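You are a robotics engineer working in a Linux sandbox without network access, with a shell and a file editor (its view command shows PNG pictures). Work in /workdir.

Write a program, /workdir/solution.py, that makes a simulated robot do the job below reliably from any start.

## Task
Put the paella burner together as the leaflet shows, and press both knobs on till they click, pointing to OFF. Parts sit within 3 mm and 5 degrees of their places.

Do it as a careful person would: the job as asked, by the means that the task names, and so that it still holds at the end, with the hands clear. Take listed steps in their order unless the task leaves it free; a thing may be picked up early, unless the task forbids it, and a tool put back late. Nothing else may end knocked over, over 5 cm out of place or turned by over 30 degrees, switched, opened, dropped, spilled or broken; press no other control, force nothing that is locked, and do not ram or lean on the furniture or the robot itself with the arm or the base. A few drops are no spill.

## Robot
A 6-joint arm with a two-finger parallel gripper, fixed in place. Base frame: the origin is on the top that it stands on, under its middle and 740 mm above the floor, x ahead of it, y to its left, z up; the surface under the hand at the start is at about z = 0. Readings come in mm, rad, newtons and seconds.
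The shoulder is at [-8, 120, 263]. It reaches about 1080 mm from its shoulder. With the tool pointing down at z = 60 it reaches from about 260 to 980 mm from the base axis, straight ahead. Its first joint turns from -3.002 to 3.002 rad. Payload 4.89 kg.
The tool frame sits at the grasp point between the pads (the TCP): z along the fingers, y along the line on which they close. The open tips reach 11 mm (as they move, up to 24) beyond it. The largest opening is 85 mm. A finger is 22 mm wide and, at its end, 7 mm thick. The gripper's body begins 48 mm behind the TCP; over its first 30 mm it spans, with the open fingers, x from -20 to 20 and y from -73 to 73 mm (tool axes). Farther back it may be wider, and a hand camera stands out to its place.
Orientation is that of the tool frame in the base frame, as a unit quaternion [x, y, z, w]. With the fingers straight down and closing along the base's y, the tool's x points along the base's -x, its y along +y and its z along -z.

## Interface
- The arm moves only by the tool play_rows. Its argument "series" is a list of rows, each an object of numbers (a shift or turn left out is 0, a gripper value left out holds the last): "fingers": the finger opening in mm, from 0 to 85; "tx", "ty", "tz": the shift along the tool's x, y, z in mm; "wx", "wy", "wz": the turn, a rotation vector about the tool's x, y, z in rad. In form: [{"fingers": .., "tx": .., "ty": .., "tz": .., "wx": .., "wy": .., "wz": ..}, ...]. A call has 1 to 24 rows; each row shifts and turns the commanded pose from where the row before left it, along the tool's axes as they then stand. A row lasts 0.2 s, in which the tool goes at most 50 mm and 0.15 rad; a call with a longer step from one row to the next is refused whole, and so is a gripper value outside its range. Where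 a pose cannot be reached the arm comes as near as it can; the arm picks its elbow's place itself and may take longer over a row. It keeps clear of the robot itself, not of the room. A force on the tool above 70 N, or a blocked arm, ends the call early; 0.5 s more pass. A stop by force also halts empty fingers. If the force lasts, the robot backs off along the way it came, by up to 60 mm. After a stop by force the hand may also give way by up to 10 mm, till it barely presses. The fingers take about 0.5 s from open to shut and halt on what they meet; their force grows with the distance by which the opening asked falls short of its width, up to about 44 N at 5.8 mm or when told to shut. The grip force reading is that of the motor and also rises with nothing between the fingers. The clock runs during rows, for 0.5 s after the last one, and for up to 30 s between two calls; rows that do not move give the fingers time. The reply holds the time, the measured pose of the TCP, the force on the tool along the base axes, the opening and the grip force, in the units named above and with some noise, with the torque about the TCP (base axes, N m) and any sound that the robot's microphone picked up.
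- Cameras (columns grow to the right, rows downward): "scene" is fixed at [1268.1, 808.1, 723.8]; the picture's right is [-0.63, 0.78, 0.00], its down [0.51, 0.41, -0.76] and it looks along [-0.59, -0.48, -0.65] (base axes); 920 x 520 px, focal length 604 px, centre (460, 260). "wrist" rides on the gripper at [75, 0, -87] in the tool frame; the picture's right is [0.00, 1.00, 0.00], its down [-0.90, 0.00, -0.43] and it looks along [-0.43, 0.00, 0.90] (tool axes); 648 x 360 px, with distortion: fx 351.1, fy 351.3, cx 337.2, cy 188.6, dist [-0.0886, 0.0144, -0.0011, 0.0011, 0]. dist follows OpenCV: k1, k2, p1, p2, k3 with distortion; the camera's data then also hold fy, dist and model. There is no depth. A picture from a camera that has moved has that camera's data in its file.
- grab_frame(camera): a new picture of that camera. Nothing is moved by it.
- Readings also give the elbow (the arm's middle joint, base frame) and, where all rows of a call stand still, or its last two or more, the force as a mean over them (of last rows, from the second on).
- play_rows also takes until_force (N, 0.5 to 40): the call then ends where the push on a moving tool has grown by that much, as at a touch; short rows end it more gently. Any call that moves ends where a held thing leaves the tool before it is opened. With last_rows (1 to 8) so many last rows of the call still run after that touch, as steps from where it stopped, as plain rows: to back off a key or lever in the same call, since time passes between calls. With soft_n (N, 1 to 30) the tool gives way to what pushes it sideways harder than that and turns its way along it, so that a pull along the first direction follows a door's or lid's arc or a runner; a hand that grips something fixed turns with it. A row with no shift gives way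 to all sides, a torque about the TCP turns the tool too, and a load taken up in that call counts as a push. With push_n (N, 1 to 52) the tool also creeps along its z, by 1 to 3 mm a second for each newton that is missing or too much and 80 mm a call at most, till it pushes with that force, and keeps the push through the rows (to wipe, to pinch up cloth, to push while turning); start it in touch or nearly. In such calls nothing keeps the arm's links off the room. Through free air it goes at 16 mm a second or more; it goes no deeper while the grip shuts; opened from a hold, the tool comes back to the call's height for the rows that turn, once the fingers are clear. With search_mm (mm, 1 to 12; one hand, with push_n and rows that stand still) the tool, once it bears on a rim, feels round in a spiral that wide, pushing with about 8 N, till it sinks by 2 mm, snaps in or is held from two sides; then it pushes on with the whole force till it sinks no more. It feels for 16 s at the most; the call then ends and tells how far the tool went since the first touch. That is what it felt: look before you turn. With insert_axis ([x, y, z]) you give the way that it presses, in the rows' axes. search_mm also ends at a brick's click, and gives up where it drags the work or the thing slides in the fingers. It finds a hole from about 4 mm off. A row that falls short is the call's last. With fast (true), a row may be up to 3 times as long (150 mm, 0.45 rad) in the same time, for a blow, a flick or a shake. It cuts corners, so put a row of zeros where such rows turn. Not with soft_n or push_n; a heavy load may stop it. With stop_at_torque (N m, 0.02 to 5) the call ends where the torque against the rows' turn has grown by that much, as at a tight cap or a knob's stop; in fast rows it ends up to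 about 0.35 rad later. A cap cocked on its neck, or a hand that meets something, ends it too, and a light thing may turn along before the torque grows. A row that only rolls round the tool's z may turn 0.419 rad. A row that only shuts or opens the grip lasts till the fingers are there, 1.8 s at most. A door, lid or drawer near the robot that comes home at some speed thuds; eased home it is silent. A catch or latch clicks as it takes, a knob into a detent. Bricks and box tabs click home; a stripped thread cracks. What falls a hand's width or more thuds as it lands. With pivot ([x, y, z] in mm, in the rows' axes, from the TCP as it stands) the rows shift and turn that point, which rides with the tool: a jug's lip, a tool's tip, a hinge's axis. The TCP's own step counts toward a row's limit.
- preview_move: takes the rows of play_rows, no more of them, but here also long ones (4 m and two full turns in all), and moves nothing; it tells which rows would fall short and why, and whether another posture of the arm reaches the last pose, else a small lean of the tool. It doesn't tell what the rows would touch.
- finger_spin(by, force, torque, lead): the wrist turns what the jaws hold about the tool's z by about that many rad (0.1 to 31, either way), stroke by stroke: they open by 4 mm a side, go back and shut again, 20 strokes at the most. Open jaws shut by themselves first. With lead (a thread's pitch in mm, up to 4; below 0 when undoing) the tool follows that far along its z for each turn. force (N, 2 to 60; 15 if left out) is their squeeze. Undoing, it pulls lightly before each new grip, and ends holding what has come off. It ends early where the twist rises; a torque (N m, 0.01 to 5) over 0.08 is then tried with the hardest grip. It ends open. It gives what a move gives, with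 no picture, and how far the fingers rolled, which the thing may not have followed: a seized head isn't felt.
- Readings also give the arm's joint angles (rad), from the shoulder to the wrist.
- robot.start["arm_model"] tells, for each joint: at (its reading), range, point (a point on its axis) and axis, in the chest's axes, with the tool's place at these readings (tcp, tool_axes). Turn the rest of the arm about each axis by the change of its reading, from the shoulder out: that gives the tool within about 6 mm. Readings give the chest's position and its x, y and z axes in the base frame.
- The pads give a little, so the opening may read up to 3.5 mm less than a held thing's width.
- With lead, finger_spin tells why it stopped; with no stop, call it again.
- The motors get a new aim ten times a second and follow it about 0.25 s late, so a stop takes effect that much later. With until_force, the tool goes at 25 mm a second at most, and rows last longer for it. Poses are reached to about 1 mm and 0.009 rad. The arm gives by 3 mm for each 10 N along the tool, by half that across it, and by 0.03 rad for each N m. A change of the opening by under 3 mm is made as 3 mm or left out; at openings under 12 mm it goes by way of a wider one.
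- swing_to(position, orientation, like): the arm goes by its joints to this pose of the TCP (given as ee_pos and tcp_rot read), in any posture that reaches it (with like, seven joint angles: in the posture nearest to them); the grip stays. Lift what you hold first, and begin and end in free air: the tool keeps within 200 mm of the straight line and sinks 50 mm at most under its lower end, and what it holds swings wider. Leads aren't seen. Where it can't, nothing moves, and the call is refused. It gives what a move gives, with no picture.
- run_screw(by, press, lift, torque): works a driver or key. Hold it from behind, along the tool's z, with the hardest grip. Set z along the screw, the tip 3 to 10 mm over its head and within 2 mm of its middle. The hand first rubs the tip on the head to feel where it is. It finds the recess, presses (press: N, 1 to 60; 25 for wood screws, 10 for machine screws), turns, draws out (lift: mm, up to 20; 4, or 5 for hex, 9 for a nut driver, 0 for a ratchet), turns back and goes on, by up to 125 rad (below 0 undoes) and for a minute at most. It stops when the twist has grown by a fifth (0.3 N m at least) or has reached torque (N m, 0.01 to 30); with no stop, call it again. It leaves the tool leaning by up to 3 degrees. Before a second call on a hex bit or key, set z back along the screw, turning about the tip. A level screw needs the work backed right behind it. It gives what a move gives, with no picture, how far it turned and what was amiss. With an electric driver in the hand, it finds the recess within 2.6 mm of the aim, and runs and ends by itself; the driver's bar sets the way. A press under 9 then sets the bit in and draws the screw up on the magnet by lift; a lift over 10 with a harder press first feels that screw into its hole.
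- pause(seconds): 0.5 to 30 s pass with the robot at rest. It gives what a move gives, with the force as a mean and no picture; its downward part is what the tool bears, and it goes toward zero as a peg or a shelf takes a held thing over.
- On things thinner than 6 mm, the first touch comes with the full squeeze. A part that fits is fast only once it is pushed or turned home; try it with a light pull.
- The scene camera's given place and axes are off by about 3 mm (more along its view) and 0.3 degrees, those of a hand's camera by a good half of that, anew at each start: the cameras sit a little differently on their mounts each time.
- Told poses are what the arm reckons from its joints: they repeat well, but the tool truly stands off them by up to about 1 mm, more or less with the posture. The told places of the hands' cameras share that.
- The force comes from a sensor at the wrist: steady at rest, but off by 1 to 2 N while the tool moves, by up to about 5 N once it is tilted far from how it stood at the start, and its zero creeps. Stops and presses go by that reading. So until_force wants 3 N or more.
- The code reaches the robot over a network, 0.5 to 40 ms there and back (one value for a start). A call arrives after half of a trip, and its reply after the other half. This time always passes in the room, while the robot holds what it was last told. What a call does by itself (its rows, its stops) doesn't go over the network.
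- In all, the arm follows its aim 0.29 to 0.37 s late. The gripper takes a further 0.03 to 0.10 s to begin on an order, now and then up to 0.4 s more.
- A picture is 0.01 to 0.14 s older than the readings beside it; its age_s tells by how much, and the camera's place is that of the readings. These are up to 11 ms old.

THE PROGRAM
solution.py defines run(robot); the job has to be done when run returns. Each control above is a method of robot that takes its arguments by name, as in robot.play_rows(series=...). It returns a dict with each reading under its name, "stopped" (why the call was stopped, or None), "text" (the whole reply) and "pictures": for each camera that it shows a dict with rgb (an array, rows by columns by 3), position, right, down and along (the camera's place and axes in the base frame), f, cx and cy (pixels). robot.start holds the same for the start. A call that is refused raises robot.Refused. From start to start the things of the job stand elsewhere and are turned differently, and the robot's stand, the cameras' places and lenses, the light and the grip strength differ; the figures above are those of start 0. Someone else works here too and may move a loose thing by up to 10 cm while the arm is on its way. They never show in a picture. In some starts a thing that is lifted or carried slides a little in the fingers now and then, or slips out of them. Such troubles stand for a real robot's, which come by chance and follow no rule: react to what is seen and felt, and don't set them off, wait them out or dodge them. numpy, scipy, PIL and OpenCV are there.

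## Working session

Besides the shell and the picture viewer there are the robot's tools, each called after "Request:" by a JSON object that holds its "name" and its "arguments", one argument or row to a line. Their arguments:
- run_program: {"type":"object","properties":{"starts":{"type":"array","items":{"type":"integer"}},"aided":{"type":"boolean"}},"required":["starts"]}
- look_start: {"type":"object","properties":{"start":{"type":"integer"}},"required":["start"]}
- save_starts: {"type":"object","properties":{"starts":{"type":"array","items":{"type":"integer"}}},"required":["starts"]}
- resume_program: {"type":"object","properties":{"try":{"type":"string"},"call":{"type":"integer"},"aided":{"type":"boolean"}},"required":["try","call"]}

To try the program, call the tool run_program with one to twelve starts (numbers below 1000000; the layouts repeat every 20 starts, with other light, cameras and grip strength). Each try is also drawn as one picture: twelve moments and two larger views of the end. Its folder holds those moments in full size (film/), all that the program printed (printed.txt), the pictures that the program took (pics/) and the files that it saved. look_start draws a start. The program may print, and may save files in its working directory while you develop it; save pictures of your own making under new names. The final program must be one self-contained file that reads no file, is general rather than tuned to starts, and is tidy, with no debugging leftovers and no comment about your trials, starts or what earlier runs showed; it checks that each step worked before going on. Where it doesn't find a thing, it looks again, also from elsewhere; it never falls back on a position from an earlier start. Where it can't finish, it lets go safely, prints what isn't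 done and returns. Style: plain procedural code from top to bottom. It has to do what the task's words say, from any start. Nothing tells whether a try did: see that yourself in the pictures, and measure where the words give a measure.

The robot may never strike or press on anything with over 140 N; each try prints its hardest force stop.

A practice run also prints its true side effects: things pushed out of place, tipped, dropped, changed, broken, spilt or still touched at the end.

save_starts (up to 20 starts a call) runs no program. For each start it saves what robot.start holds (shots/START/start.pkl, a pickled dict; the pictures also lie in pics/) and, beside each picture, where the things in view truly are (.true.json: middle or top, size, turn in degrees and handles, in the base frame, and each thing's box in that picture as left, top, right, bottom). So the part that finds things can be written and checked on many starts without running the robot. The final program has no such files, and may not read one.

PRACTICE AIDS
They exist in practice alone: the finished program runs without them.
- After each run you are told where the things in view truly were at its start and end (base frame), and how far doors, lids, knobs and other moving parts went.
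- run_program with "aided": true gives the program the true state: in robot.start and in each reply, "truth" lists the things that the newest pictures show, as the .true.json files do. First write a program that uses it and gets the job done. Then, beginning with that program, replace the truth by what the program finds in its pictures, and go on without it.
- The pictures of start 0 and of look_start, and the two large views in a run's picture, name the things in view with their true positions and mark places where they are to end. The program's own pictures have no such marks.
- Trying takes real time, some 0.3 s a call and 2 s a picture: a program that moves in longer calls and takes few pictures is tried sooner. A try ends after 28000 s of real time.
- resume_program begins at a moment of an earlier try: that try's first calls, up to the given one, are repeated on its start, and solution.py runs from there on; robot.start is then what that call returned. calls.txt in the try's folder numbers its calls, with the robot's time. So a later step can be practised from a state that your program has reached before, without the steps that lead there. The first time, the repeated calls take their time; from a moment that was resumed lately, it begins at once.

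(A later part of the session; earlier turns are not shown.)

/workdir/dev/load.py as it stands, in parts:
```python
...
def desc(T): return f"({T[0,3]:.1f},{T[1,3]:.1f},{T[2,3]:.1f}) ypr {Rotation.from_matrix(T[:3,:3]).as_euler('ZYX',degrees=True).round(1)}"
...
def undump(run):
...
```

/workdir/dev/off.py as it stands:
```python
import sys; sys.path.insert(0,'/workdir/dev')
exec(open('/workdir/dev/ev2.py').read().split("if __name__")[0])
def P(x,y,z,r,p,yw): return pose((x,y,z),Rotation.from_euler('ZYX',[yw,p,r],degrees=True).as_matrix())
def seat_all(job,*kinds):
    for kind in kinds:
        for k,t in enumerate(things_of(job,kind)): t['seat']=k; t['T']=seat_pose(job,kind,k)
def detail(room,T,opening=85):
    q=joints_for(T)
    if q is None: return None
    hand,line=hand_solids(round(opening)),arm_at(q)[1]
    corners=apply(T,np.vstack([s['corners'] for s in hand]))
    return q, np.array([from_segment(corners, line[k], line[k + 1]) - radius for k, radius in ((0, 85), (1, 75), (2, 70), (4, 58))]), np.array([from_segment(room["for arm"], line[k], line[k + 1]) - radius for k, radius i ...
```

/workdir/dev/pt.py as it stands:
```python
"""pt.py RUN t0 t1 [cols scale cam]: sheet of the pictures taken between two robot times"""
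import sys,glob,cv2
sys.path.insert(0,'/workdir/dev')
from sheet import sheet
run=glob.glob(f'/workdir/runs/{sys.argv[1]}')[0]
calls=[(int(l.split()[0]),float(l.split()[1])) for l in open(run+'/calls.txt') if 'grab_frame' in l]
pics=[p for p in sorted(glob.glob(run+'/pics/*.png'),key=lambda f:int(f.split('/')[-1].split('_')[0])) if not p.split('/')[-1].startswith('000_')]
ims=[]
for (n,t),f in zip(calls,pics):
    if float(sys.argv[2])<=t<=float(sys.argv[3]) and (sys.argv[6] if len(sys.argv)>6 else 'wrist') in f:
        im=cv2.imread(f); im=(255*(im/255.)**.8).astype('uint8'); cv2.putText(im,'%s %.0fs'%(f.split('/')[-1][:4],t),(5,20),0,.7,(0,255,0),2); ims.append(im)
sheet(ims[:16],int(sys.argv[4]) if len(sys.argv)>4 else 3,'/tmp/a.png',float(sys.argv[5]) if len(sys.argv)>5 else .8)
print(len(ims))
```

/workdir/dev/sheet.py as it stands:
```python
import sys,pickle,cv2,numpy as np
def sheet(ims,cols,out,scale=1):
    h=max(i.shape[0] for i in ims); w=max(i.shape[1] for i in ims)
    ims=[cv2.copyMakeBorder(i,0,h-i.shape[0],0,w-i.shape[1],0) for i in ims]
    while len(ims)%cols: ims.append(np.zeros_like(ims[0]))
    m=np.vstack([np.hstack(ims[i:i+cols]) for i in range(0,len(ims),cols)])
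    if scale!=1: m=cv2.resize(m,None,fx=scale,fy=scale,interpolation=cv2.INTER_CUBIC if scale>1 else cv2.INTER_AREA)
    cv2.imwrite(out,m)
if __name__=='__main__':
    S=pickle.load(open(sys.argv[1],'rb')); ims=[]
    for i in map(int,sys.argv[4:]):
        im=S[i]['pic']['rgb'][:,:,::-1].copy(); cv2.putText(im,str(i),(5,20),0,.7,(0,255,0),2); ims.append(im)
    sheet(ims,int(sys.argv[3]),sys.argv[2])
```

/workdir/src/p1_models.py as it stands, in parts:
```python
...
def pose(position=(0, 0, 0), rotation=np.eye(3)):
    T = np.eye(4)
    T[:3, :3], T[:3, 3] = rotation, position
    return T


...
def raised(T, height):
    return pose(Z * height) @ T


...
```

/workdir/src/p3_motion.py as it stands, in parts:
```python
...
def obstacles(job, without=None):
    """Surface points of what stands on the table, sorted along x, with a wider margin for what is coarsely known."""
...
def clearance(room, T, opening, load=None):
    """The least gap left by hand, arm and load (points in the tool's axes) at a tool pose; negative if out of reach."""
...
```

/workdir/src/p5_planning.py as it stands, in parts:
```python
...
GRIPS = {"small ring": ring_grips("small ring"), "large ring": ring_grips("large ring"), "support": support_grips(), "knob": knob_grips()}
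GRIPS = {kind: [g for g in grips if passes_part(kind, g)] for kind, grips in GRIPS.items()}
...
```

```bash
cd /workdir && sed -n '/DROP/,$p' runs/023_start24/log.txt | cut -c1-170 | head -60
```

```text
!!! DROP support (357.4 223.6 131.4|-17.1 22.0 12.1)
== support 420 (357.4 223.6 131.4|-17.1 22.0 12.1)
  locate support 1 0.368 (268.9 267.8 7.6|-12.9 -87.8 -144.1) [0.31 0.18 0.03]
  locate support 1 0.612 (282.1 341.8 7.0|-104.8 -87.1 -132.0) [0.04]
  locate support 2 0.456 (276.0 348.2 39.7|179.3 3.7 -49.1) []
  state None []
  move None
  push [(293.3 285.6 29.7|161.8 -17.4 -177.2) (293.3 325.6 29.7|161.8 -17.4 -177.2)]
      ~ 447 None stopped in row 9: the force on the tool changed by as much as was aske [0.3 -1.6 -0.5]
== support 449 (184.8 313.5 28.7|-0.0 -0.3 0.0)
  locate support 1 0.751 (184.5 313.5 28.6|-0.0 1.0 0.0) []
  locate support 2 0.748 (184.6 313.5 29.2|0.2 0.3 -0.0) []
  state None []
  move [0 1.28 0 16 32 32 0 (186.8 313.4 61.7|179.8 -0.3 180.0) (477.1 205.4 84.3|-0.0 -0.0 4.2)]
  before grip 0.662 (0.0 0.0 0.0|-0.0 -0.0 0.0)
  gripped (-0.2 0.3 -0.3|-0.1 -0.0 -0.2) 16 29
    in hand 0.697 0 (-0.4 -1.4 -0.0|0.0 0.1 0.1) 16
    frame 0.945 (-0.2 0.6 -0.0|-0.0 0.0 -0.1)
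    in hand 0.857 0 (0.3 -0.3 0.0|0.0 0.1 -0.1) 16
    frame 0.96 (0.0 0.1 0.0|-0.0 -0.0 -0.0)
    in hand 0.854 0 (-0.2 0.1 0.0|0.0 0.0 -0.0) 16
  lowered (0.9 0.3 0.1|0.1 -0.1 0.1) [0.143] [0.57 -0.56 1.4]
== support 501 (478.2 205.4 84.5|0.1 -0.2 4.2)
  locate support 1 0.74 (478.3 205.5 83.8|0.1 2.3 4.2) []
  locate support 2 0.809 (478.1 205.5 84.7|0.2 2.7 4.2) []
    frame 0.933 (-0.1 -0.6 -0.0|-0.0 0.0 0.1)
  state 0 [(0.7 0.2 0.4|0.2 2.7 0.0)]
== support 510 (276.0 348.2 39.7|179.3 3.7 -49.1)
  locate support 1 0.492 (278.6 342.3 23.0|12.7 42.1 -36.8) []
  locate support 2 0.47 (329.2 294.3 -22.6|0.8 3.5 133.6) []
  state None []
  move None
  push None
== support 518 (329.2 294.3 -22.6|0.8 3.5 133.6)
  locate support 1 0.468 (322.5 293.9 -26.7|13.0 -4.5 134.9) [0.33]
  locate support 2 0.454 (317.9 286.3 -15.6|27.1 3.3 133.4) [0.24]
  state None []
  move None
  push None
== support 530 (317.9 286.3 -15.6|27.1 3.3 133.4)
  locate support 1 0.327 (291.4 322.7 5.5|-94.1 -85.2 33.4) []
  locate support 1 0.512 (316.8 305.0 26.8|-6.4 41.7 130.2) []
  locate support 2 0.4 (313.4 308.4 23.1|-6.7 36.9 129.0) []
  locate support 1 0.543 (279.8 342.7 19.5|6.0 43.6 -41.1) []
  locate support 2 0.377 (322.6 297.5 -16.9|-0.0 -5.8 137.9) [0.2]
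    frame 0.958 (-0.2 1.0 0.0|0.0 -0.0 -0.1)
  fallen 0.729 (306.3 278.6 20.8|114.3 2.3 133.4)
  locate support 1 0.515 (308.3 276.5 15.9|113.8 -11.3 133.1) [0.36]
  locate support 2 0.676 (306.4 278.7 20.7|114.1 2.7 133.5) [0.17]
  state None []
  move None
  push None
== support 592 (306.4 278.7 20.7|114.1 2.7 133.5)
  locate support 1 0.605 (306.6 278.5 20.4|113.8 1.5 133.7) [0.31]
  locate support 2 0.622 (306.6 278.7 20.4|114.4 2.5 133.6) [0.1]
  state None []
  move None
  push None
== support 605 (306.6 278.7 20.4|114.4 2.5 133.6)
  locate support 1 0.525 (307.0 278.9 19.3|113.2 2.2 133.7) [0.35 0.19]
```

```bash
cd /workdir && export OMP_NUM_THREADS=1 OPENBLAS_NUM_THREADS=1; python dev/pt.py 023_start32 614 623 2 1.0; cp /tmp/a.png /tmp/b.png;  python dev/pt.py 023_start24 592 605 2 1.0; python - <<'EOF'
import cv2,numpy as np
a,b=cv2.imread('/tmp/b.png'),cv2.imread('/tmp/a.png'); cv2.imwrite('/tmp/a.png',np.vstack([a[:360],b[:360]]))
EOF
cat > /tmp/t.py <<'EOF'
exec(open('/workdir/dev/mc.py').read().split("if __name__")[0])
for name in ('023_start32','023_start24'):
    x=[x for x in undump(name) if x[0]=='none'][-1]
    job,part=x[1],x[2]['part']; job['failed grips']=[]; kind=part['kind']; room=obstacles(job,part)
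    print([(t['kind'],desc(t['T'])) for t in job['things'] if t['kind'] in ('holder','wall')],desc(part['T']))
    r=[]
    for i,g in enumerate(GRIPS[kind]):
        tool=part['T']@g['T']
        if tool[2,2]<-.4: r.append((round(float(min(clearance(room,raised(tool,u),g['width']) for u in (0,32))),1),round(float(min(clearance(room,tool@pose(-Z*b),g['width']+8) for b in (0,14,32,55))),1),i))
    print(sorted(r,key=lambda r:-min(r[:2]))[:14])
EOF
python /tmp/t.py
```

```text
2
1
[('wall', '(544.0,100.0,0.0) ypr [180.   0.   0.]'), ('holder', '(194.2,340.7,-0.1) ypr [ 3.1 -0.  -0. ]')] (235.2,428.7,8.1) ypr [-62.9   2.8 -89.8]
[(2.0, -0.7, 134), (2.0, -0.7, 135), (-0.6, -1.5, 106), (-0.6, -1.5, 107), (-0.2, -1.5, 108), (-0.2, -1.5, 109), (0.2, -1.5, 110), (0.2, -1.5, 111), (0.0, -1.8, 112), (0.0, -1.8, 113), (-0.7, -2.3, 115), (-2.5, -2.8, 117), (-2.0, -3.0, 130), (-2.0, -3.0, 131)]
[('wall', '(556.0,88.0,0.0) ypr [180.   0.   0.]'), ('holder', '(214.8,313.6,-0.1) ypr [-0.1 -0.  -0. ]')] (306.5,278.5,20.3) ypr [133.5   2.3 114.1]
[(-0.5, -0.5, 82), (-0.5, -0.5, 83), (-1.2, -1.2, 86), (-1.2, -1.2, 87), (-1.3, -1.2, 78), (-1.3, -1.2, 79), (-1.0, -1.3, 94), (-1.4, -0.3, 54), (-1.4, -0.3, 55), (-0.3, -1.7, 80), (-0.3, -1.7, 81), (-2.3, -2.3, 95), (-1.2, -2.5, 76), (-1.2, -2.5, 77)]
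```

View /tmp/a.png

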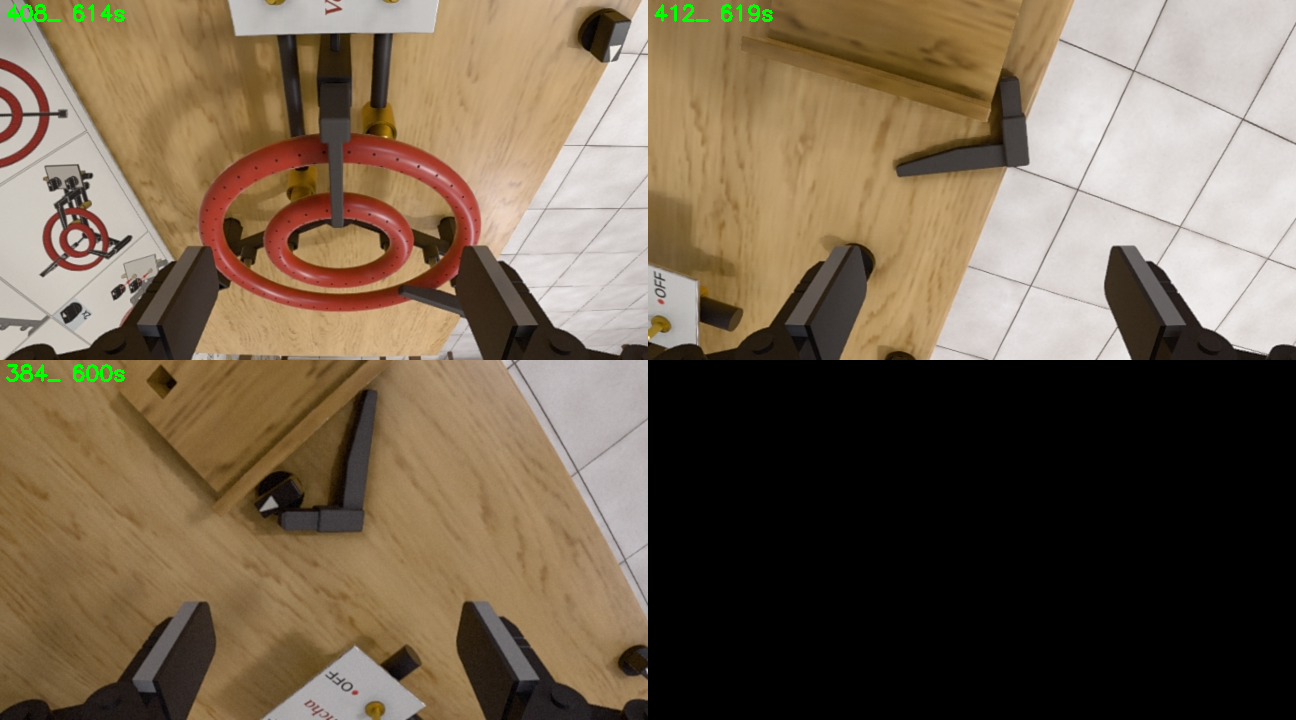

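```bash
cd /workdir && ls && wc -l src/*.py && cat mk.sh && cat dev/dbg.py && cat src/p1*.py
```

```text
__pycache__
dev
mk.sh
pics
runs
shots
solution.py
src
src_018
src_020
start0
  257 src/p1_models.py
  254 src/p2_vision.py
  245 src/p3_motion.py
  370 src/p4_finding.py
  189 src/p5_planning.py
  290 src/p6_steps.py
 1605 total
#!/bin/sh
cd /workdir; (for f in src/p[0-9]*.py; do cat $f; printf '\n\n'; done; cat dev/dbg.py $1) > solution.py; python -m py_compile solution.py


def debug(*a):
    def show(x):
        if getattr(x, "shape", 0) == (4, 4):
            return "(%.1f %.1f %.1f|%.1f %.1f %.1f)" % (*x[:3, 3], *Rotation.from_matrix(x[:3, :3]).as_euler("ZYX", degrees=True)[::-1])
        if isinstance(x, (float, np.floating)):
            return "%.3g" % x if abs(x) < 100 else "%.0f" % x
            return "[" + " ".join(map(show, x)) + "]"
        return str(x)
    line = " ".join(map(show, a))
    with open("log.txt", "a") as f:
        f.write(line + "\n")


import pickle, time
_shots = [0]
_make_view = make_view


def make_view(picture, hidden_by=()):
    view = _make_view(picture, hidden_by)
    view["shot"] = _shots[0]
    _shots[0] += 1
    return view


def dump(name, job, part=None, views=()):
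    keep = {k: v for k, v in job.items() if k not in ("robot", "reply", "failed grips")}
    with open("dump.pkl", "ab") as f:
        pickle.dump((name, keep, {"part": part, "views": [{k: v for k, v in view.items() if k not in ("rgb", "maps")} for view in views]}), f)
"""Assemble the paella burner: small ring, large ring, three pan supports, two knobs.

Parts are found by fitting solid models to the edges in calibrated pictures. Grips and
paths are checked against these models, parts are set in under force control, and each
step is confirmed by looking at the result. Units are mm, rad and N; poses are 4x4 matrices.
"""
from functools import lru_cache, partial

import cv2
import numpy as np
from scipy.ndimage import gaussian_filter1d
from scipy.spatial import ConvexHull, cKDTree
from scipy.spatial.transform import Rotation

# ---------------------------------------------------------------- geometry

X, Y, Z = np.eye(3)
DEG = np.pi / 180
norm = np.linalg.norm
inv = np.linalg.inv


def turn(vector):
    return Rotation.from_rotvec(vector).as_matrix()


def rotvec(matrix):
    return Rotation.from_matrix(matrix[:3, :3]).as_rotvec()


def pose(position=(0, 0, 0), rotation=np.eye(3)):
    T = np.eye(4)
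    T[:3, :3], T[:3, 3] = rotation, position
    return T


def flat_pose(x, y, z, yaw):
    return pose((x, y, z), turn(Z * yaw))


def apply(T, points):
    return np.asarray(points, float) @ T[:3, :3].T + T[:3, 3]


def raised(T, height):
    return pose(Z * height) @ T


def heading(vector):
    return np.arctan2(vector[1], vector[0])


def wrap(angle, period=2 * np.pi):
    return (angle + period / 2) % period - period / 2


def unit(vectors):
    return vectors / norm(vectors, axis=-1, keepdims=True)


def gap(A, B):
    """Distance and angle between two poses."""
    return norm(A[:3, 3] - B[:3, 3]), norm(rotvec(inv(A) @ B))


def blend(A, B, share):
    return pose(A[:3, 3] + share * (B[:3, 3] - A[:3, 3]), A[:3, :3] @ turn(share * rotvec(inv(A) @ B)))


# ---------------------------------------------------------------- models: lists of convex solids

def box(x0, x1, y0, y1, z0, z1):
    return np.array([(x, y, z) for x in (x0, x1) for y in (y0, y1) for z in (z0, z1)], float)


def bevelled(x0, x1, y0, y1, z0, z1, c):
    return np.vstack([box(x0, x1, y0 + c, y1 - c, z0 + c, z1 - c), box(x0 + c, x1 - c, y0, y1, z0 + c, z1 - c),
                      box(x0 + c, x1 - c, y0 + c, y1 - c, z0, z1)])


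def circle(radius, count, phase=0.0):
    angles = (np.arange(count) + phase) * 2 * np.pi / count
    return radius * np.c_[np.cos(angles), np.sin(angles), np.zeros(count)]


def rod(start, end, radius, sides=20):
    start, end = np.array(start, float), np.array(end, float)
    rim = circle(radius * (1 + (np.pi / sides) ** 2 / 3), sides) @ np.linalg.svd([end - start])[2][[1, 2, 0]]
    return np.vstack([start + rim, end + rim])


def upright(x, y, z0, z1, radius):
    return rod((x, y, z0), (x, y, z1), radius)


def solid(paint, *corners):
    corners = np.vstack(corners)
    return {"paint": paint, "corners": corners, "planes": np.unique(ConvexHull(corners).equations.round(5), axis=0)}


def placed(solids, T):
    back = inv(T)
    return [{"paint": s["paint"], "corners": apply(T, s["corners"]), "planes": s["planes"] @ back} for s in solids]


def skin(solids, spacing):
    """Points all over the surface of some solids."""
    points = []
    for s in solids:
        for a, b, c in s["corners"][ConvexHull(s["corners"]).simplices]:
            n = int(max(norm(b - a), norm(c - a), norm(c - b)) / spacing) + 1
            i, j = np.triu_indices(n + 1)
            points.append(a + np.outer(i / n, b - a) + np.outer(1 - j / n, c - a))
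    points = np.vstack(points)
    return points[np.unique(np.round(points / spacing), axis=0, return_index=True)[1]]


def frame_solids():
    """Origin on the table under the hub, x towards the valve plate and its OFF marks."""
    solids = [solid("black", upright(0, 0, 34, 55, 14)), solid("white", box(176.5, 247.2, -55.5, 55.5, 65, 66)),
              solid("black", rod((200, -70, 44), (200, 64, 44), 9)), solid("dull", rod((200, 64, 44), (200, 97, 44), 5))]
    for k in range(3):
        spoke = [bevelled(140, 160, -10, 10, 4, 85, 0.4), upright(150, 0, 0, 5, 10.3), box(0, 150 if k else 195, -3, 3, 36, 53)]
        spoke += [upright(r, 0, 52, 67, 8) for r in (55, 110) if k]
        solids += placed([solid("black", c) for c in spoke], flat_pose(0, 0, 0, k * 120 * DEG))
    for x, y in (SPIGOT["small ring"], SPIGOT["large ring"]):
        solids += [solid("brass", upright(x, y, 40, 67, 12)), solid("black", rod((x, y, 46), (190, y, 46), 5.9)),
                   solid("brass", upright(200, y, 65, 68, 7)), solid("brass", upright(200, y, 66, 80, 3)),
                   solid("dull", box(189, 211, y - 9, y + 9, 33, 60))]
    return solids


def ring_solids(name, pieces=48):
    """Origin at the level of the legs' tips; the axes are those of the frame when the ring is on it."""
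    radius = RADIUS[name]
    section = circle(9.75, 16)[:, [0, 2, 1]] + (radius * (1 + (np.pi / pieces) ** 2 / 3), 0, 30)
    piece = [solid("red", section, section @ turn(Z * 2 * np.pi / pieces).T)]
    solids = [placed(piece, flat_pose(0, 0, 0, 2 * np.pi * k / pieces))[0] for k in range(pieces)]
    return solids + [solid("dull", upright(x, y, 0, 23, r)) for (x, y, _), r in zip(PEGS[name], (8, 4, 4))]


def support_solids():
    """Origin in the middle of the shoulder, the peg down, the arm along x."""
    return [solid("black", bevelled(-8, 8, -8, 8, 0, 33.85, 1.4)),
            solid("black", bevelled(-6.1, 6.1, -6.1, 6.1, -22, 2, 0.5), box(-4.5, 4.5, -4.5, 4.5, -24, -23)),
            solid("black", bevelled(0, 41, -4.05, 4.05, 17.9, 33.85, 1), bevelled(82, 84.8, -4.05, 4.05, 25.7, 33.85, 1))]


def knob_solids():
    """Origin in the middle of the underside, the pointer along x."""
    pointer = np.array([(1.8, -4.25, 24.2), (1.8, 4.25, 24.2), (14.9, 0, 24.2)])
    return [solid("black", rod((0, 0, 0), (0, 0, 6), 15.85, 32)), solid("black", bevelled(-15.2, 15.2, -6.3, 6.3, 3, 24.2, 1.1)),
            solid("white", pointer, pointer + 0.1 * Z)]


def leaflet_solids():
    """Origin in the middle of the lower edge, y towards the wall."""
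    return [solid("white", box(-210, 210, 0, 3, 0, 4), box(-210, 210, 141, 144, 263, 267)),
            solid("dull", box(-210, 210, 3, 193, 0, 3), box(-210, 210, 141, 144, 258, 262))]


def wall_solids():
    """In the table's axes: the wall behind it, and a shelf on its brackets at either end."""
    shelf = [box(695, 1000, 172, 360, 682, 900), box(770, 805, 210, 360, 660, 682), box(770, 805, 335, 360, 540, 682)]
    return [solid("dull", c) for c in [box(-1000, 1000, 355, 356, 0, 900)] + shelf + [c * (-1, 1, 1) for c in shelf]]


RADIUS = {"small ring": 55.0, "large ring": 110.0}
SPIGOT = {"small ring": (46.1, 30.0), "large ring": (105.8, -30.0)}
PEGS = {name: np.vstack([(*SPIGOT[name], 0), circle(RADIUS[name], 3)[1:]]) for name in RADIUS}
PEGS.update({"support": np.array([(0.0, 0, -24)]), "knob": np.zeros((1, 3))})
FLAME_HOLES = {"small ring": 23, "large ring": 46}
SOLIDS = {"frame": frame_solids(), "small ring": ring_solids("small ring"), "large ring": ring_solids("large ring"),
          "support": support_solids(), "knob": knob_solids(), "leaflet": leaflet_solids(),
          "holder": [solid("wood", box(-50, 50, -68, 68, 0, 30)), solid("wood", box(42, 50, -68, 68, 30, 54))]
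          + [solid("hole", box(-36.7, -23.3, y - 6.7, y + 6.7, 29, 30.05)) for y in (-45, 0, 45)],
          "rice box": [solid("dull", box(-62, 62, -38, 38, 0, 185))],
          "wall": wall_solids(),
          "stand": [solid("dull", box(-118, 152, -215, 143, 68, 101)), solid("dull", upright(0, 0, 0, 70, 105)),
                    solid("dull", upright(-88, -172, 100, 900, 36))]}
SPACING = {"leaflet": 12, "wall": 30, "stand": 10, "rice box": 10}
SKIN = {kind: skin(solids, SPACING.get(kind, 3)) for kind, solids in SOLIDS.items()}

# Where each kind of part belongs, in the frame's axes, and how deep it goes in.
SEATS = {"small ring": [pose((0, 0, 56))], "large ring": [pose((0, 0, 56))],
         "support": [flat_pose(*p[:2], 85, heading(-p)) for p in circle(150, 3)],
         "knob": [pose((200, y, 68)) for y in (-30, 30)]}
DEPTH = {"small ring": 11.0, "large ring": 11.0, "support": 24.0, "knob": 12.0}
TABLE_TOP = -0.5


def fingertip(opening):
    """How far the fingertips reach beyond the TCP."""
    return 10.5 + 0.93 * (np.sqrt(57.15 ** 2 - (opening / 2 - 4.9) ** 2) - 43.04)


def finger_solids(opening, swell=0.0):
    tip, face, s = fingertip(opening), opening / 2, swell
    finger = [solid("hand", box(-11 - s, 11 + s, face - s, face + 7 + s, tip - 38, tip + s)),
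              solid("hand", box(-9 - s, 9 + s, face + 1, face + 13 + s, tip - 45, tip - 6 + s)),
              solid("hand", box(-15 - s, 15 + s, face + 1 - s, face + 28 + s, tip - 52, tip - 38 + s),
                    box(-20, 20, 5, 64 + opening / 8.5 + s, -96, -62))]
    return finger + placed(finger, flat_pose(0, 0, 0, np.pi))


HAND_BODY = [solid("hand", c) for c in (box(-17, 17, -46, 46, -105, -48), rod((0, 0, -295), (0, 0, -103), 40, 10),
                                        box(-54, -30, -16, 16, -123, -85), box(63, 99, -16, 16, -120, -85),
                                        box(38, 70, -8, 8, -128, -104))]
CAMERA = pose((75, 0, -86.5), np.array([Y, unit(np.array([-0.9025, 0, -0.4307])), unit(np.array([-0.4307, 0, 0.9025]))]).T)

# ---------------------------------------------------------------- the arm

SHOULDER = np.array([60.0, 0.0, 263.0])
UPPER_ARM, FOREARM, WRIST_OFFSET, WRIST_LINK, HAND_LENGTH = 425.0, 392.2, 134.0, 100.0, 242.0
JOINT_MIN = np.array([-2.9, -1.6, 0.25, -1.1, 0.3, -2.98])
JOINT_MAX = np.array([2.9, 1.9, 2.78, 4.7, 2.84, 2.98])


def arm_at(q):
    """Tool pose and the line through the arm's joints, from the base out."""
    out, side = turn(Z * q[0]).T[:2]
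    elbow = SHOULDER + UPPER_ARM * (np.sin(q[1]) * out + np.cos(q[1]) * Z)
    wrist = elbow + FOREARM * (np.sin(q[1] + q[2]) * out + np.cos(q[1] + q[2]) * Z)
    pitch = q[1] + q[2] - q[3]
    link = np.cos(pitch) * out - np.sin(pitch) * Z
    z = np.cos(q[4]) * side - np.sin(q[4]) * (np.sin(pitch) * out + np.cos(pitch) * Z)
    x = -np.cos(q[5]) * link - np.sin(q[5]) * np.cross(z, link)
    hand = wrist + WRIST_OFFSET * side + WRIST_LINK * link
    line = [SHOULDER - 160 * Z, SHOULDER, SHOULDER + 138 * side, elbow + 138 * side, elbow, wrist,
            wrist + WRIST_OFFSET * side, hand]
    return pose(hand + HAND_LENGTH * z, np.c_[x, np.cross(z, x), z]), np.array(line)


def arm_solids(q):
    line = arm_at(q)[1]
    return [solid("hand", rod(a - 40 * unit(b - a), b + 40 * unit(b - a), radius, 8))
            for a, b, radius in zip(line, line[1:], (80, 70, 65, 65, 50, 50, 50))]


def joints_for(T):
    """Elbow-up joint angles for a tool pose, or None where it is out of reach."""
    x, z = T[:3, 0], T[:3, 2]
    hand = T[:3, 3] - HAND_LENGTH * z - SHOULDER
    if norm(hand[:2]) < WRIST_OFFSET + 40:
        return None
    base = wrap(heading(hand) - np.arcsin(WRIST_OFFSET / norm(hand[:2])))
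    out, side = turn(Z * base).T[:2]
    pitch = np.arctan2(-z @ out, -z[2])
    link = np.cos(pitch) * out - np.sin(pitch) * Z
    a, b = (hand - WRIST_LINK * link) @ out, (hand - WRIST_LINK * link)[2]
    elbow = np.arccos(np.clip((a * a + b * b - UPPER_ARM ** 2 - FOREARM ** 2) / (2 * UPPER_ARM * FOREARM), -1, 1))
    lift = np.arctan2(a, b) - np.arctan2(FOREARM * np.sin(elbow), UPPER_ARM + FOREARM * np.cos(elbow))
    q = np.array([base, lift, elbow, wrap(lift + elbow - pitch - 1.8) + 1.8, np.arccos(np.clip(z @ side, -1, 1)),
                  np.arctan2(-x @ np.cross(z, link), -x @ link)])
    return q if (q > JOINT_MIN - 0.06).all() and (q < JOINT_MAX + 0.06).all() else None
```

```bash
cd /workdir && cat src/p2*.py
```

```text
# ---------------------------------------------------------------- pictures

PAINTS = {"table": (180, 130, 70), "black": (40, 35, 35), "white": (200, 200, 200), "brass": (160, 110, 0),
          "red": (150, 35, 30), "wood": (150, 105, 55), "hole": (40, 35, 35), "dull": (np.nan,) * 3, "hand": (np.nan,) * 3}


def make_view(picture, hidden_by=()):
    """A picture with its camera's pose and lens, and the solids of the hand that stand in front of it."""
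    axes = Rotation.from_matrix(np.c_[picture["right"], picture["down"], picture["along"]]).as_matrix()
    lens = np.array([[picture["f"], 0, picture["cx"]], [0, picture.get("fy", picture["f"]), picture["cy"]], [0, 0, 1]])
    return {"rgb": picture["rgb"], "T": pose(picture["position"], axes), "lens": lens,
            "dist": np.array(picture.get("dist", np.zeros(5)), float), "hand": list(hidden_by), "maps": {}}


def project(view, points):
    p = apply(inv(view["T"]), points)
    x, y = np.clip(np.moveaxis(p[..., :2] / np.maximum(p[..., 2:], 1), -1, 0), -1.6, 1.6)
    k1, k2, p1, p2, k3 = view["dist"]
    r = x * x + y * y
    scale = 1 + r * (k1 + r * (k2 + r * k3))
    bent = np.stack([x * scale + 2 * p1 * x * y + p2 * (r + 2 * x * x), y * scale + p1 * (r + 2 * y * y) + 2 * p2 * x * y], -1)
    return np.where(p[..., 2:] > 1, bent * np.diag(view["lens"])[:2] + view["lens"][:2, 2], -1e3)


def rays(view, pixels):
    flat = cv2.undistortPoints(pixels.reshape(-1, 1, 2), view["lens"], view["dist"])[:, 0]
    return unit(np.c_[flat, np.ones(len(flat))] @ view["T"][:3, :3].T)


def in_picture(view, pixels, margin=4):
    return ((pixels > margin) & (pixels < np.array(view["rgb"].shape[1::-1]) - 1 - margin)).all(-1)


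def sample(image, pixels, method=cv2.INTER_LINEAR):
    return cv2.remap(image, pixels.astype(np.float32), None, method)


def first_hit(solids, origin, directions):
    """For each ray, the number of the first solid that it meets (-1 for none) and how far that is."""
    far, which = np.full(len(directions), np.inf), np.full(len(directions), -1)
    for k, s in enumerate(solids):
        middle = s["corners"].mean(0)
        near = np.flatnonzero(norm(middle - origin) ** 2 - (directions @ (middle - origin)) ** 2
                              < ((s["corners"] - middle) ** 2).sum(1).max())
        if len(near):
            slope = directions[near] @ s["planes"][:, :3].T + 1e-12
            t = -(s["planes"] @ np.r_[origin, 1]) / slope
            enter, leave = np.where(slope < 0, t, 0).max(1), np.where(slope > 0, t, np.inf).min(1)
            hit = (enter < leave) & (enter < far[near])
            far[near[hit]], which[near[hit]] = enter[hit], k
    return which, far


def in_sight(view, points, solids, slack=1.0):
    offset = points - view["T"][:3, 3]
    far = first_hit(solids + view["hand"], view["T"][:3, 3], unit(offset))[1]
    return (far > norm(offset, axis=1) - slack) & in_picture(view, project(view, points))


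def uncovered(view, solids):
    """A picture that is 1 where neither the hand nor one of the solids is seen."""
    mask = np.ones(view["rgb"].shape[:2], np.float32)
    for s in list(solids) + view["hand"]:
        corners = s["corners"]
        points = np.vstack([a + np.linspace(0, 1, 9)[:, None, None] * (corners - a) for a in corners[::1 + len(corners) // 9]])
        local = apply(inv(view["T"]), points.reshape(-1, 3))
        ahead = (np.abs(local[:, :2]) < 1.55 * local[:, 2:]).all(1)
        if ahead.sum() > 2:
            pixels = project(view, points.reshape(-1, 3)[ahead])
            cv2.fillConvexPoly(mask, cv2.convexHull(pixels.round().astype(np.int32)), 0)
    return cv2.erode(mask, np.ones((3, 3)))


def ramp(value, low, high):
    return np.clip((value - low) / (high - low), 0, 1)


def colour_maps(view):
    """How much each pixel looks like each material (-1 to 1), judged against the wood in the same picture."""
    if not view["maps"]:
        rgb = cv2.GaussianBlur(view["rgb"].astype(np.float32), (0, 0), 0.7)
        level = np.log(rgb + 8)
        redness, warmth, light = level[..., 0] - level[..., 1], level[..., 0] - level[..., 2], rgb[..., 0]
        wood = (warmth > 0.5) & (redness > 0.1) & (redness < 0.5) & (light > 50)
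        usual = [np.median(m[wood]) for m in (redness, warmth, light)] if wood.sum() > 2000 else (0.28, 0.82, 140)
        redness, warmth = redness - usual[0], warmth - usual[1]
        span = 2 * int(np.clip(22 * view["lens"][0, 0] / view["T"][2, 3], 7, 70)) + 1
        around = cv2.morphologyEx(light, cv2.MORPH_CLOSE, np.ones((span, span)))
        shade = light / np.clip(around, 0.6 * usual[2], 1.25 * usual[2])
        grey, lit = ramp(warmth, -0.25, -0.42), ramp(light / usual[2], 0.4, 0.6)
        red = ramp(redness, 0.25, 0.5) * ramp(light, 20, 40)
        maps = {"red": red, "white": grey * lit, "brass": ramp(warmth, 0.5, 1.1) * lit * (1 - red),
                "wood": (1 - grey) * ramp(np.abs(redness), 0.25, 0.15) * ramp(light / usual[2], 0.3, 0.45),
                "dark": ramp(shade - 0.2 * grey, 0.68, 0.48) * (1 - red),
                "edge": ramp(np.hypot(*np.gradient(cv2.GaussianBlur(level[..., 0], (0, 0), 1))), 0.015, 0.06),
                "dim": ramp(light / np.maximum(cv2.medianBlur(view["rgb"][..., 0].copy(), 151), 1), 1.0, 0.7)}
        view["maps"] = {name: (2 * m - 1).astype(np.float32) for name, m in maps.items()}
    return view["maps"]


# ---------------------------------------------------------------- coarse search

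def marks(material, weight, points):
    """Template entries: the material is expected at these points, or not if the weight is negative."""
    return [(material, weight / len(points), p) for p in np.array(points, float)]


def grid(xs, ys, zs):
    return np.array([(x, y, z) for x in xs for y in ys for z in zs], float)


def search(views, templates, area, cell, yaws, known=(), count=1, apart=30):
    """The best (score, template number, pose) of templates that stand somewhere in an area of the table."""
    reach = int(max(norm(p[:2]) for template in templates for _, _, p in template) / cell) + 2
    low = np.min(area, 0)[:2]
    nx, ny = ((np.max(area, 0)[:2] - low) / cell).astype(int) + 1
    floor = np.stack(np.meshgrid(low[0] + cell * np.arange(-reach, nx + reach), low[1] + cell * np.arange(-reach, ny + reach), 0.0), -1)[:, :, 0]
    masks = [uncovered(view, [s for s in known if s["paint"] not in ("wood", "hole")]) for view in views]
    layers = {}
    for material, z in {(m, 6 * round(p[2] / 6)) for template in templates for m, _, p in template}:
        total, weight = 0, 0
        for view, mask in zip(views, masks):
            pixels = project(view, floor + z * Z)
            total, weight = total + sample(colour_maps(view)[material] * mask, pixels), weight + sample(mask, pixels)
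        layers[material, z] = cv2.GaussianBlur(total / np.maximum(weight, 1), (0, 0), 0.6)
    inside = cv2.fillConvexPoly(np.zeros((ny, nx), np.uint8), cv2.convexHull(((area[:, :2] - low) / cell).astype(np.int32)), 1)
    found = []
    for number, template in enumerate(templates):
        best, best_yaw = np.full((ny, nx), -9, np.float32), np.zeros((ny, nx))
        for yaw in yaws:
            score = np.zeros((ny, nx), np.float32)
            shifts = np.round(np.array([p for _, _, p in template]) @ turn(Z * yaw).T / cell).astype(int) + reach
            for (material, weight, p), (i, j, _) in zip(template, shifts):
                cv2.scaleAdd(layers[material, 6 * round(p[2] / 6)][j:j + ny, i:i + nx], weight, score, score)
            best_yaw[score > best] = yaw
            best = np.maximum(best, score)
        best[inside == 0] = -9
        for _ in range(count):
            j, i = np.unravel_index(best.argmax(), best.shape)
            found.append((float(best[j, i]), number, flat_pose(low[0] + cell * i, low[1] + cell * j, 0, best_yaw[j, i])))
            cv2.circle(best, (int(i), int(j)), int(apart / cell), -9, -1)
    return sorted(found, key=lambda f: -f[0])


def every(degrees, span=360):
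    return np.arange(0, span, degrees) * DEG


def around(point, reach):
    return circle(reach, 12) + (*point[:2], 0)


def border(x, y, z, step):
    """Points along a rectangle with half sides x and y."""
    return np.vstack([grid(np.arange(-x, x + 1, step), (-y, y), [z]), grid((-x, x), np.arange(-y, y + 1, step), [z])])


# ---------------------------------------------------------------- fitting a model to edges

def outline(solids, others, view, step):
    """Points of the solids' contours that should show as edges, with their colour channel and polarity."""
    to_camera, points, along, owner = inv(view["T"]), [], [], []
    for k, s in enumerate(solids):
        local = apply(to_camera, s["corners"])
        if s["paint"] in ("dull", "wood") or local[:, 2].min() < 30:
            continue
        flat = local[:, :2] / local[:, 2:] * view["lens"][0, 0]
        a = cv2.convexHull(flat.astype(np.float32), returnPoints=False)[:, 0]
        b = np.roll(a, -1)
        ends = np.r_[0, np.cumsum(norm(flat[b] - flat[a], axis=1))]
        run = np.arange(step / 2, ends[-1], step)
        j = np.searchsorted(ends, run) - 1
        edge = s["corners"][b[j]] - s["corners"][a[j]]
        points.append(s["corners"][a[j]] + edge * ((run - ends[j]) / np.diff(ends)[j])[:, None])
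        along.append(unit(edge))
        owner.append(np.full(len(j), k))
    if not points:
        return None
    points, along, owner = map(np.concatenate, (points, along, owner))
    pixels = project(view, points)
    keep = in_picture(view, pixels)
    if keep.sum() < 5:
        return None
    points, along, owner, pixels = points[keep], along[keep], owner[keep], pixels[keep]
    normal = unit(project(view, points + 0.1 * along) - pixels)[:, ::-1] * (1, -1)
    scene = solids + others + view["hand"]
    colours = np.array([PAINTS[s["paint"]] for s in scene] + [PAINTS["table"]], float)
    probes = np.vstack([pixels + shift * normal for shift in (-2, -0.3, 0.5, 2.5)])
    deep, inner, outer, far = first_hit(scene, view["T"][:3, 3], rays(view, probes))[0].reshape(4, -1)
    contrast = np.nan_to_num(colours[outer] - colours[owner])
    channel = np.abs(contrast).argmax(1)
    contrast = contrast[np.arange(len(owner)), channel]
    keep = ((inner == owner) & (colours[deep] == colours[owner]).all(1) & (colours[far] == colours[outer]).all(1)
            & (np.abs(contrast) > 65))
    return [a[keep] for a in (points, pixels, normal, channel, np.sign(contrast))] if keep.sum() >= 5 else None


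def edge_offsets(view, pixels, normal, channel, sign, reach):
    """How far along each normal the picture's edge lies, and whether there is one."""
    steps = np.arange(-reach - 1.5, reach + 1.51, 0.5)
    line, rgb = pixels[:, None] + steps[:, None] * normal[:, None], view["rgb"].astype(np.float32)
    profile = sum(sample(rgb, line + side * normal[:, None, ::-1] * (1, -1), cv2.INTER_CUBIC) for side in (-1, 0, 1)) / 3
    rows = np.arange(len(pixels))
    slope = gaussian_filter1d(profile[rows, :, channel], 1.3, axis=1, order=1, mode="nearest") * 2 * sign[:, None]
    j = (slope * np.exp(-0.5 * (steps / (reach + 1)) ** 2))[:, 3:-3].argmax(1) + 3
    j = j + (slope[rows, j + 1] > slope[rows, j]) - (slope[rows, j - 1] > slope[rows, j])
    before, peak, after = slope[rows, j - 1], slope[rows, j], slope[rows, j + 1]
    offset = steps[j] + 0.25 * (before - after) / np.minimum(before - 2 * peak + after, -1e-6)
    return offset, (peak > 5) & (peak >= before) & (peak >= after)


REACHES = (8, 6, 4, 3, 2, 1.5)
LOOSE = np.array([8, 8, 8, 0.15, 0.15, 0.15])
ON_TABLE = np.array([8, 8, 0.3, 0.001, 0.001, 0.15])


def fit(kind, T, views, others=(), sigma=LOOSE, axes=None, reaches=REACHES, calibrate=False):
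    """Move a model until its contours lie on the edges in the views.

    sigma tells how far it may shift and turn about the given axes (its own by default).
    Returns the pose, the share of the contour that is confirmed, and the camera's mounting error.
    """
    axes = T if axes is None else axes
    state = np.zeros(13)
    stiffness = 1 / np.r_[sigma, [3, 3, 8, 0.005, 0.005, 0.005] if calibrate else np.full(6, 1e-9), 0.3] ** 2
    result, mount, share = T, np.eye(4), 0.0
    for reach in reaches:
        solids, slopes, errors, expected = placed(SOLIDS[kind], result), [], [], 0
        for view in views:
            view = dict(view, T=view["T"] @ mount)
            contour = outline(solids, list(others), view, 2.5)
            if contour is None:
                continue
            points, pixels, normal, _, sign = contour
            offset, seen = edge_offsets(view, *contour[1:], reach)
            g = np.stack([((project(view, points + 0.05 * e) - pixels) * normal).sum(1) / 0.05 for e in (X, Y, Z)], 1)
            columns = [side * v @ A[:3, :3] for side, A in ((1, axes), (-1, view["T"])) for v in (g, np.cross(points - A[:3, 3], g))]
            slopes.append(np.column_stack(columns + [sign])[seen])
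            errors.append((state[12] * sign - offset)[seen])
            expected += len(points)
        if sum(map(len, errors)) < 15:
            return T, 0.0, mount
        slopes, errors, step = np.vstack(slopes), np.concatenate(errors), np.zeros(13)
        for _ in range(6):
            weights = 1 / (1 + ((errors + slopes @ step) / (0.22 * reach)) ** 2)
            step = -np.linalg.solve(slopes.T @ (weights[:, None] * slopes) + np.diag(stiffness),
                                    slopes.T @ (weights * errors) + stiffness * state)
        share = float((np.abs(errors + slopes @ step) < 0.8).sum() / expected)
        state += step
        result = axes @ pose(state[:3], turn(state[3:6])) @ inv(axes) @ T
        mount = pose(state[6:9], turn(state[9:12]))
    return result, share, mount
```

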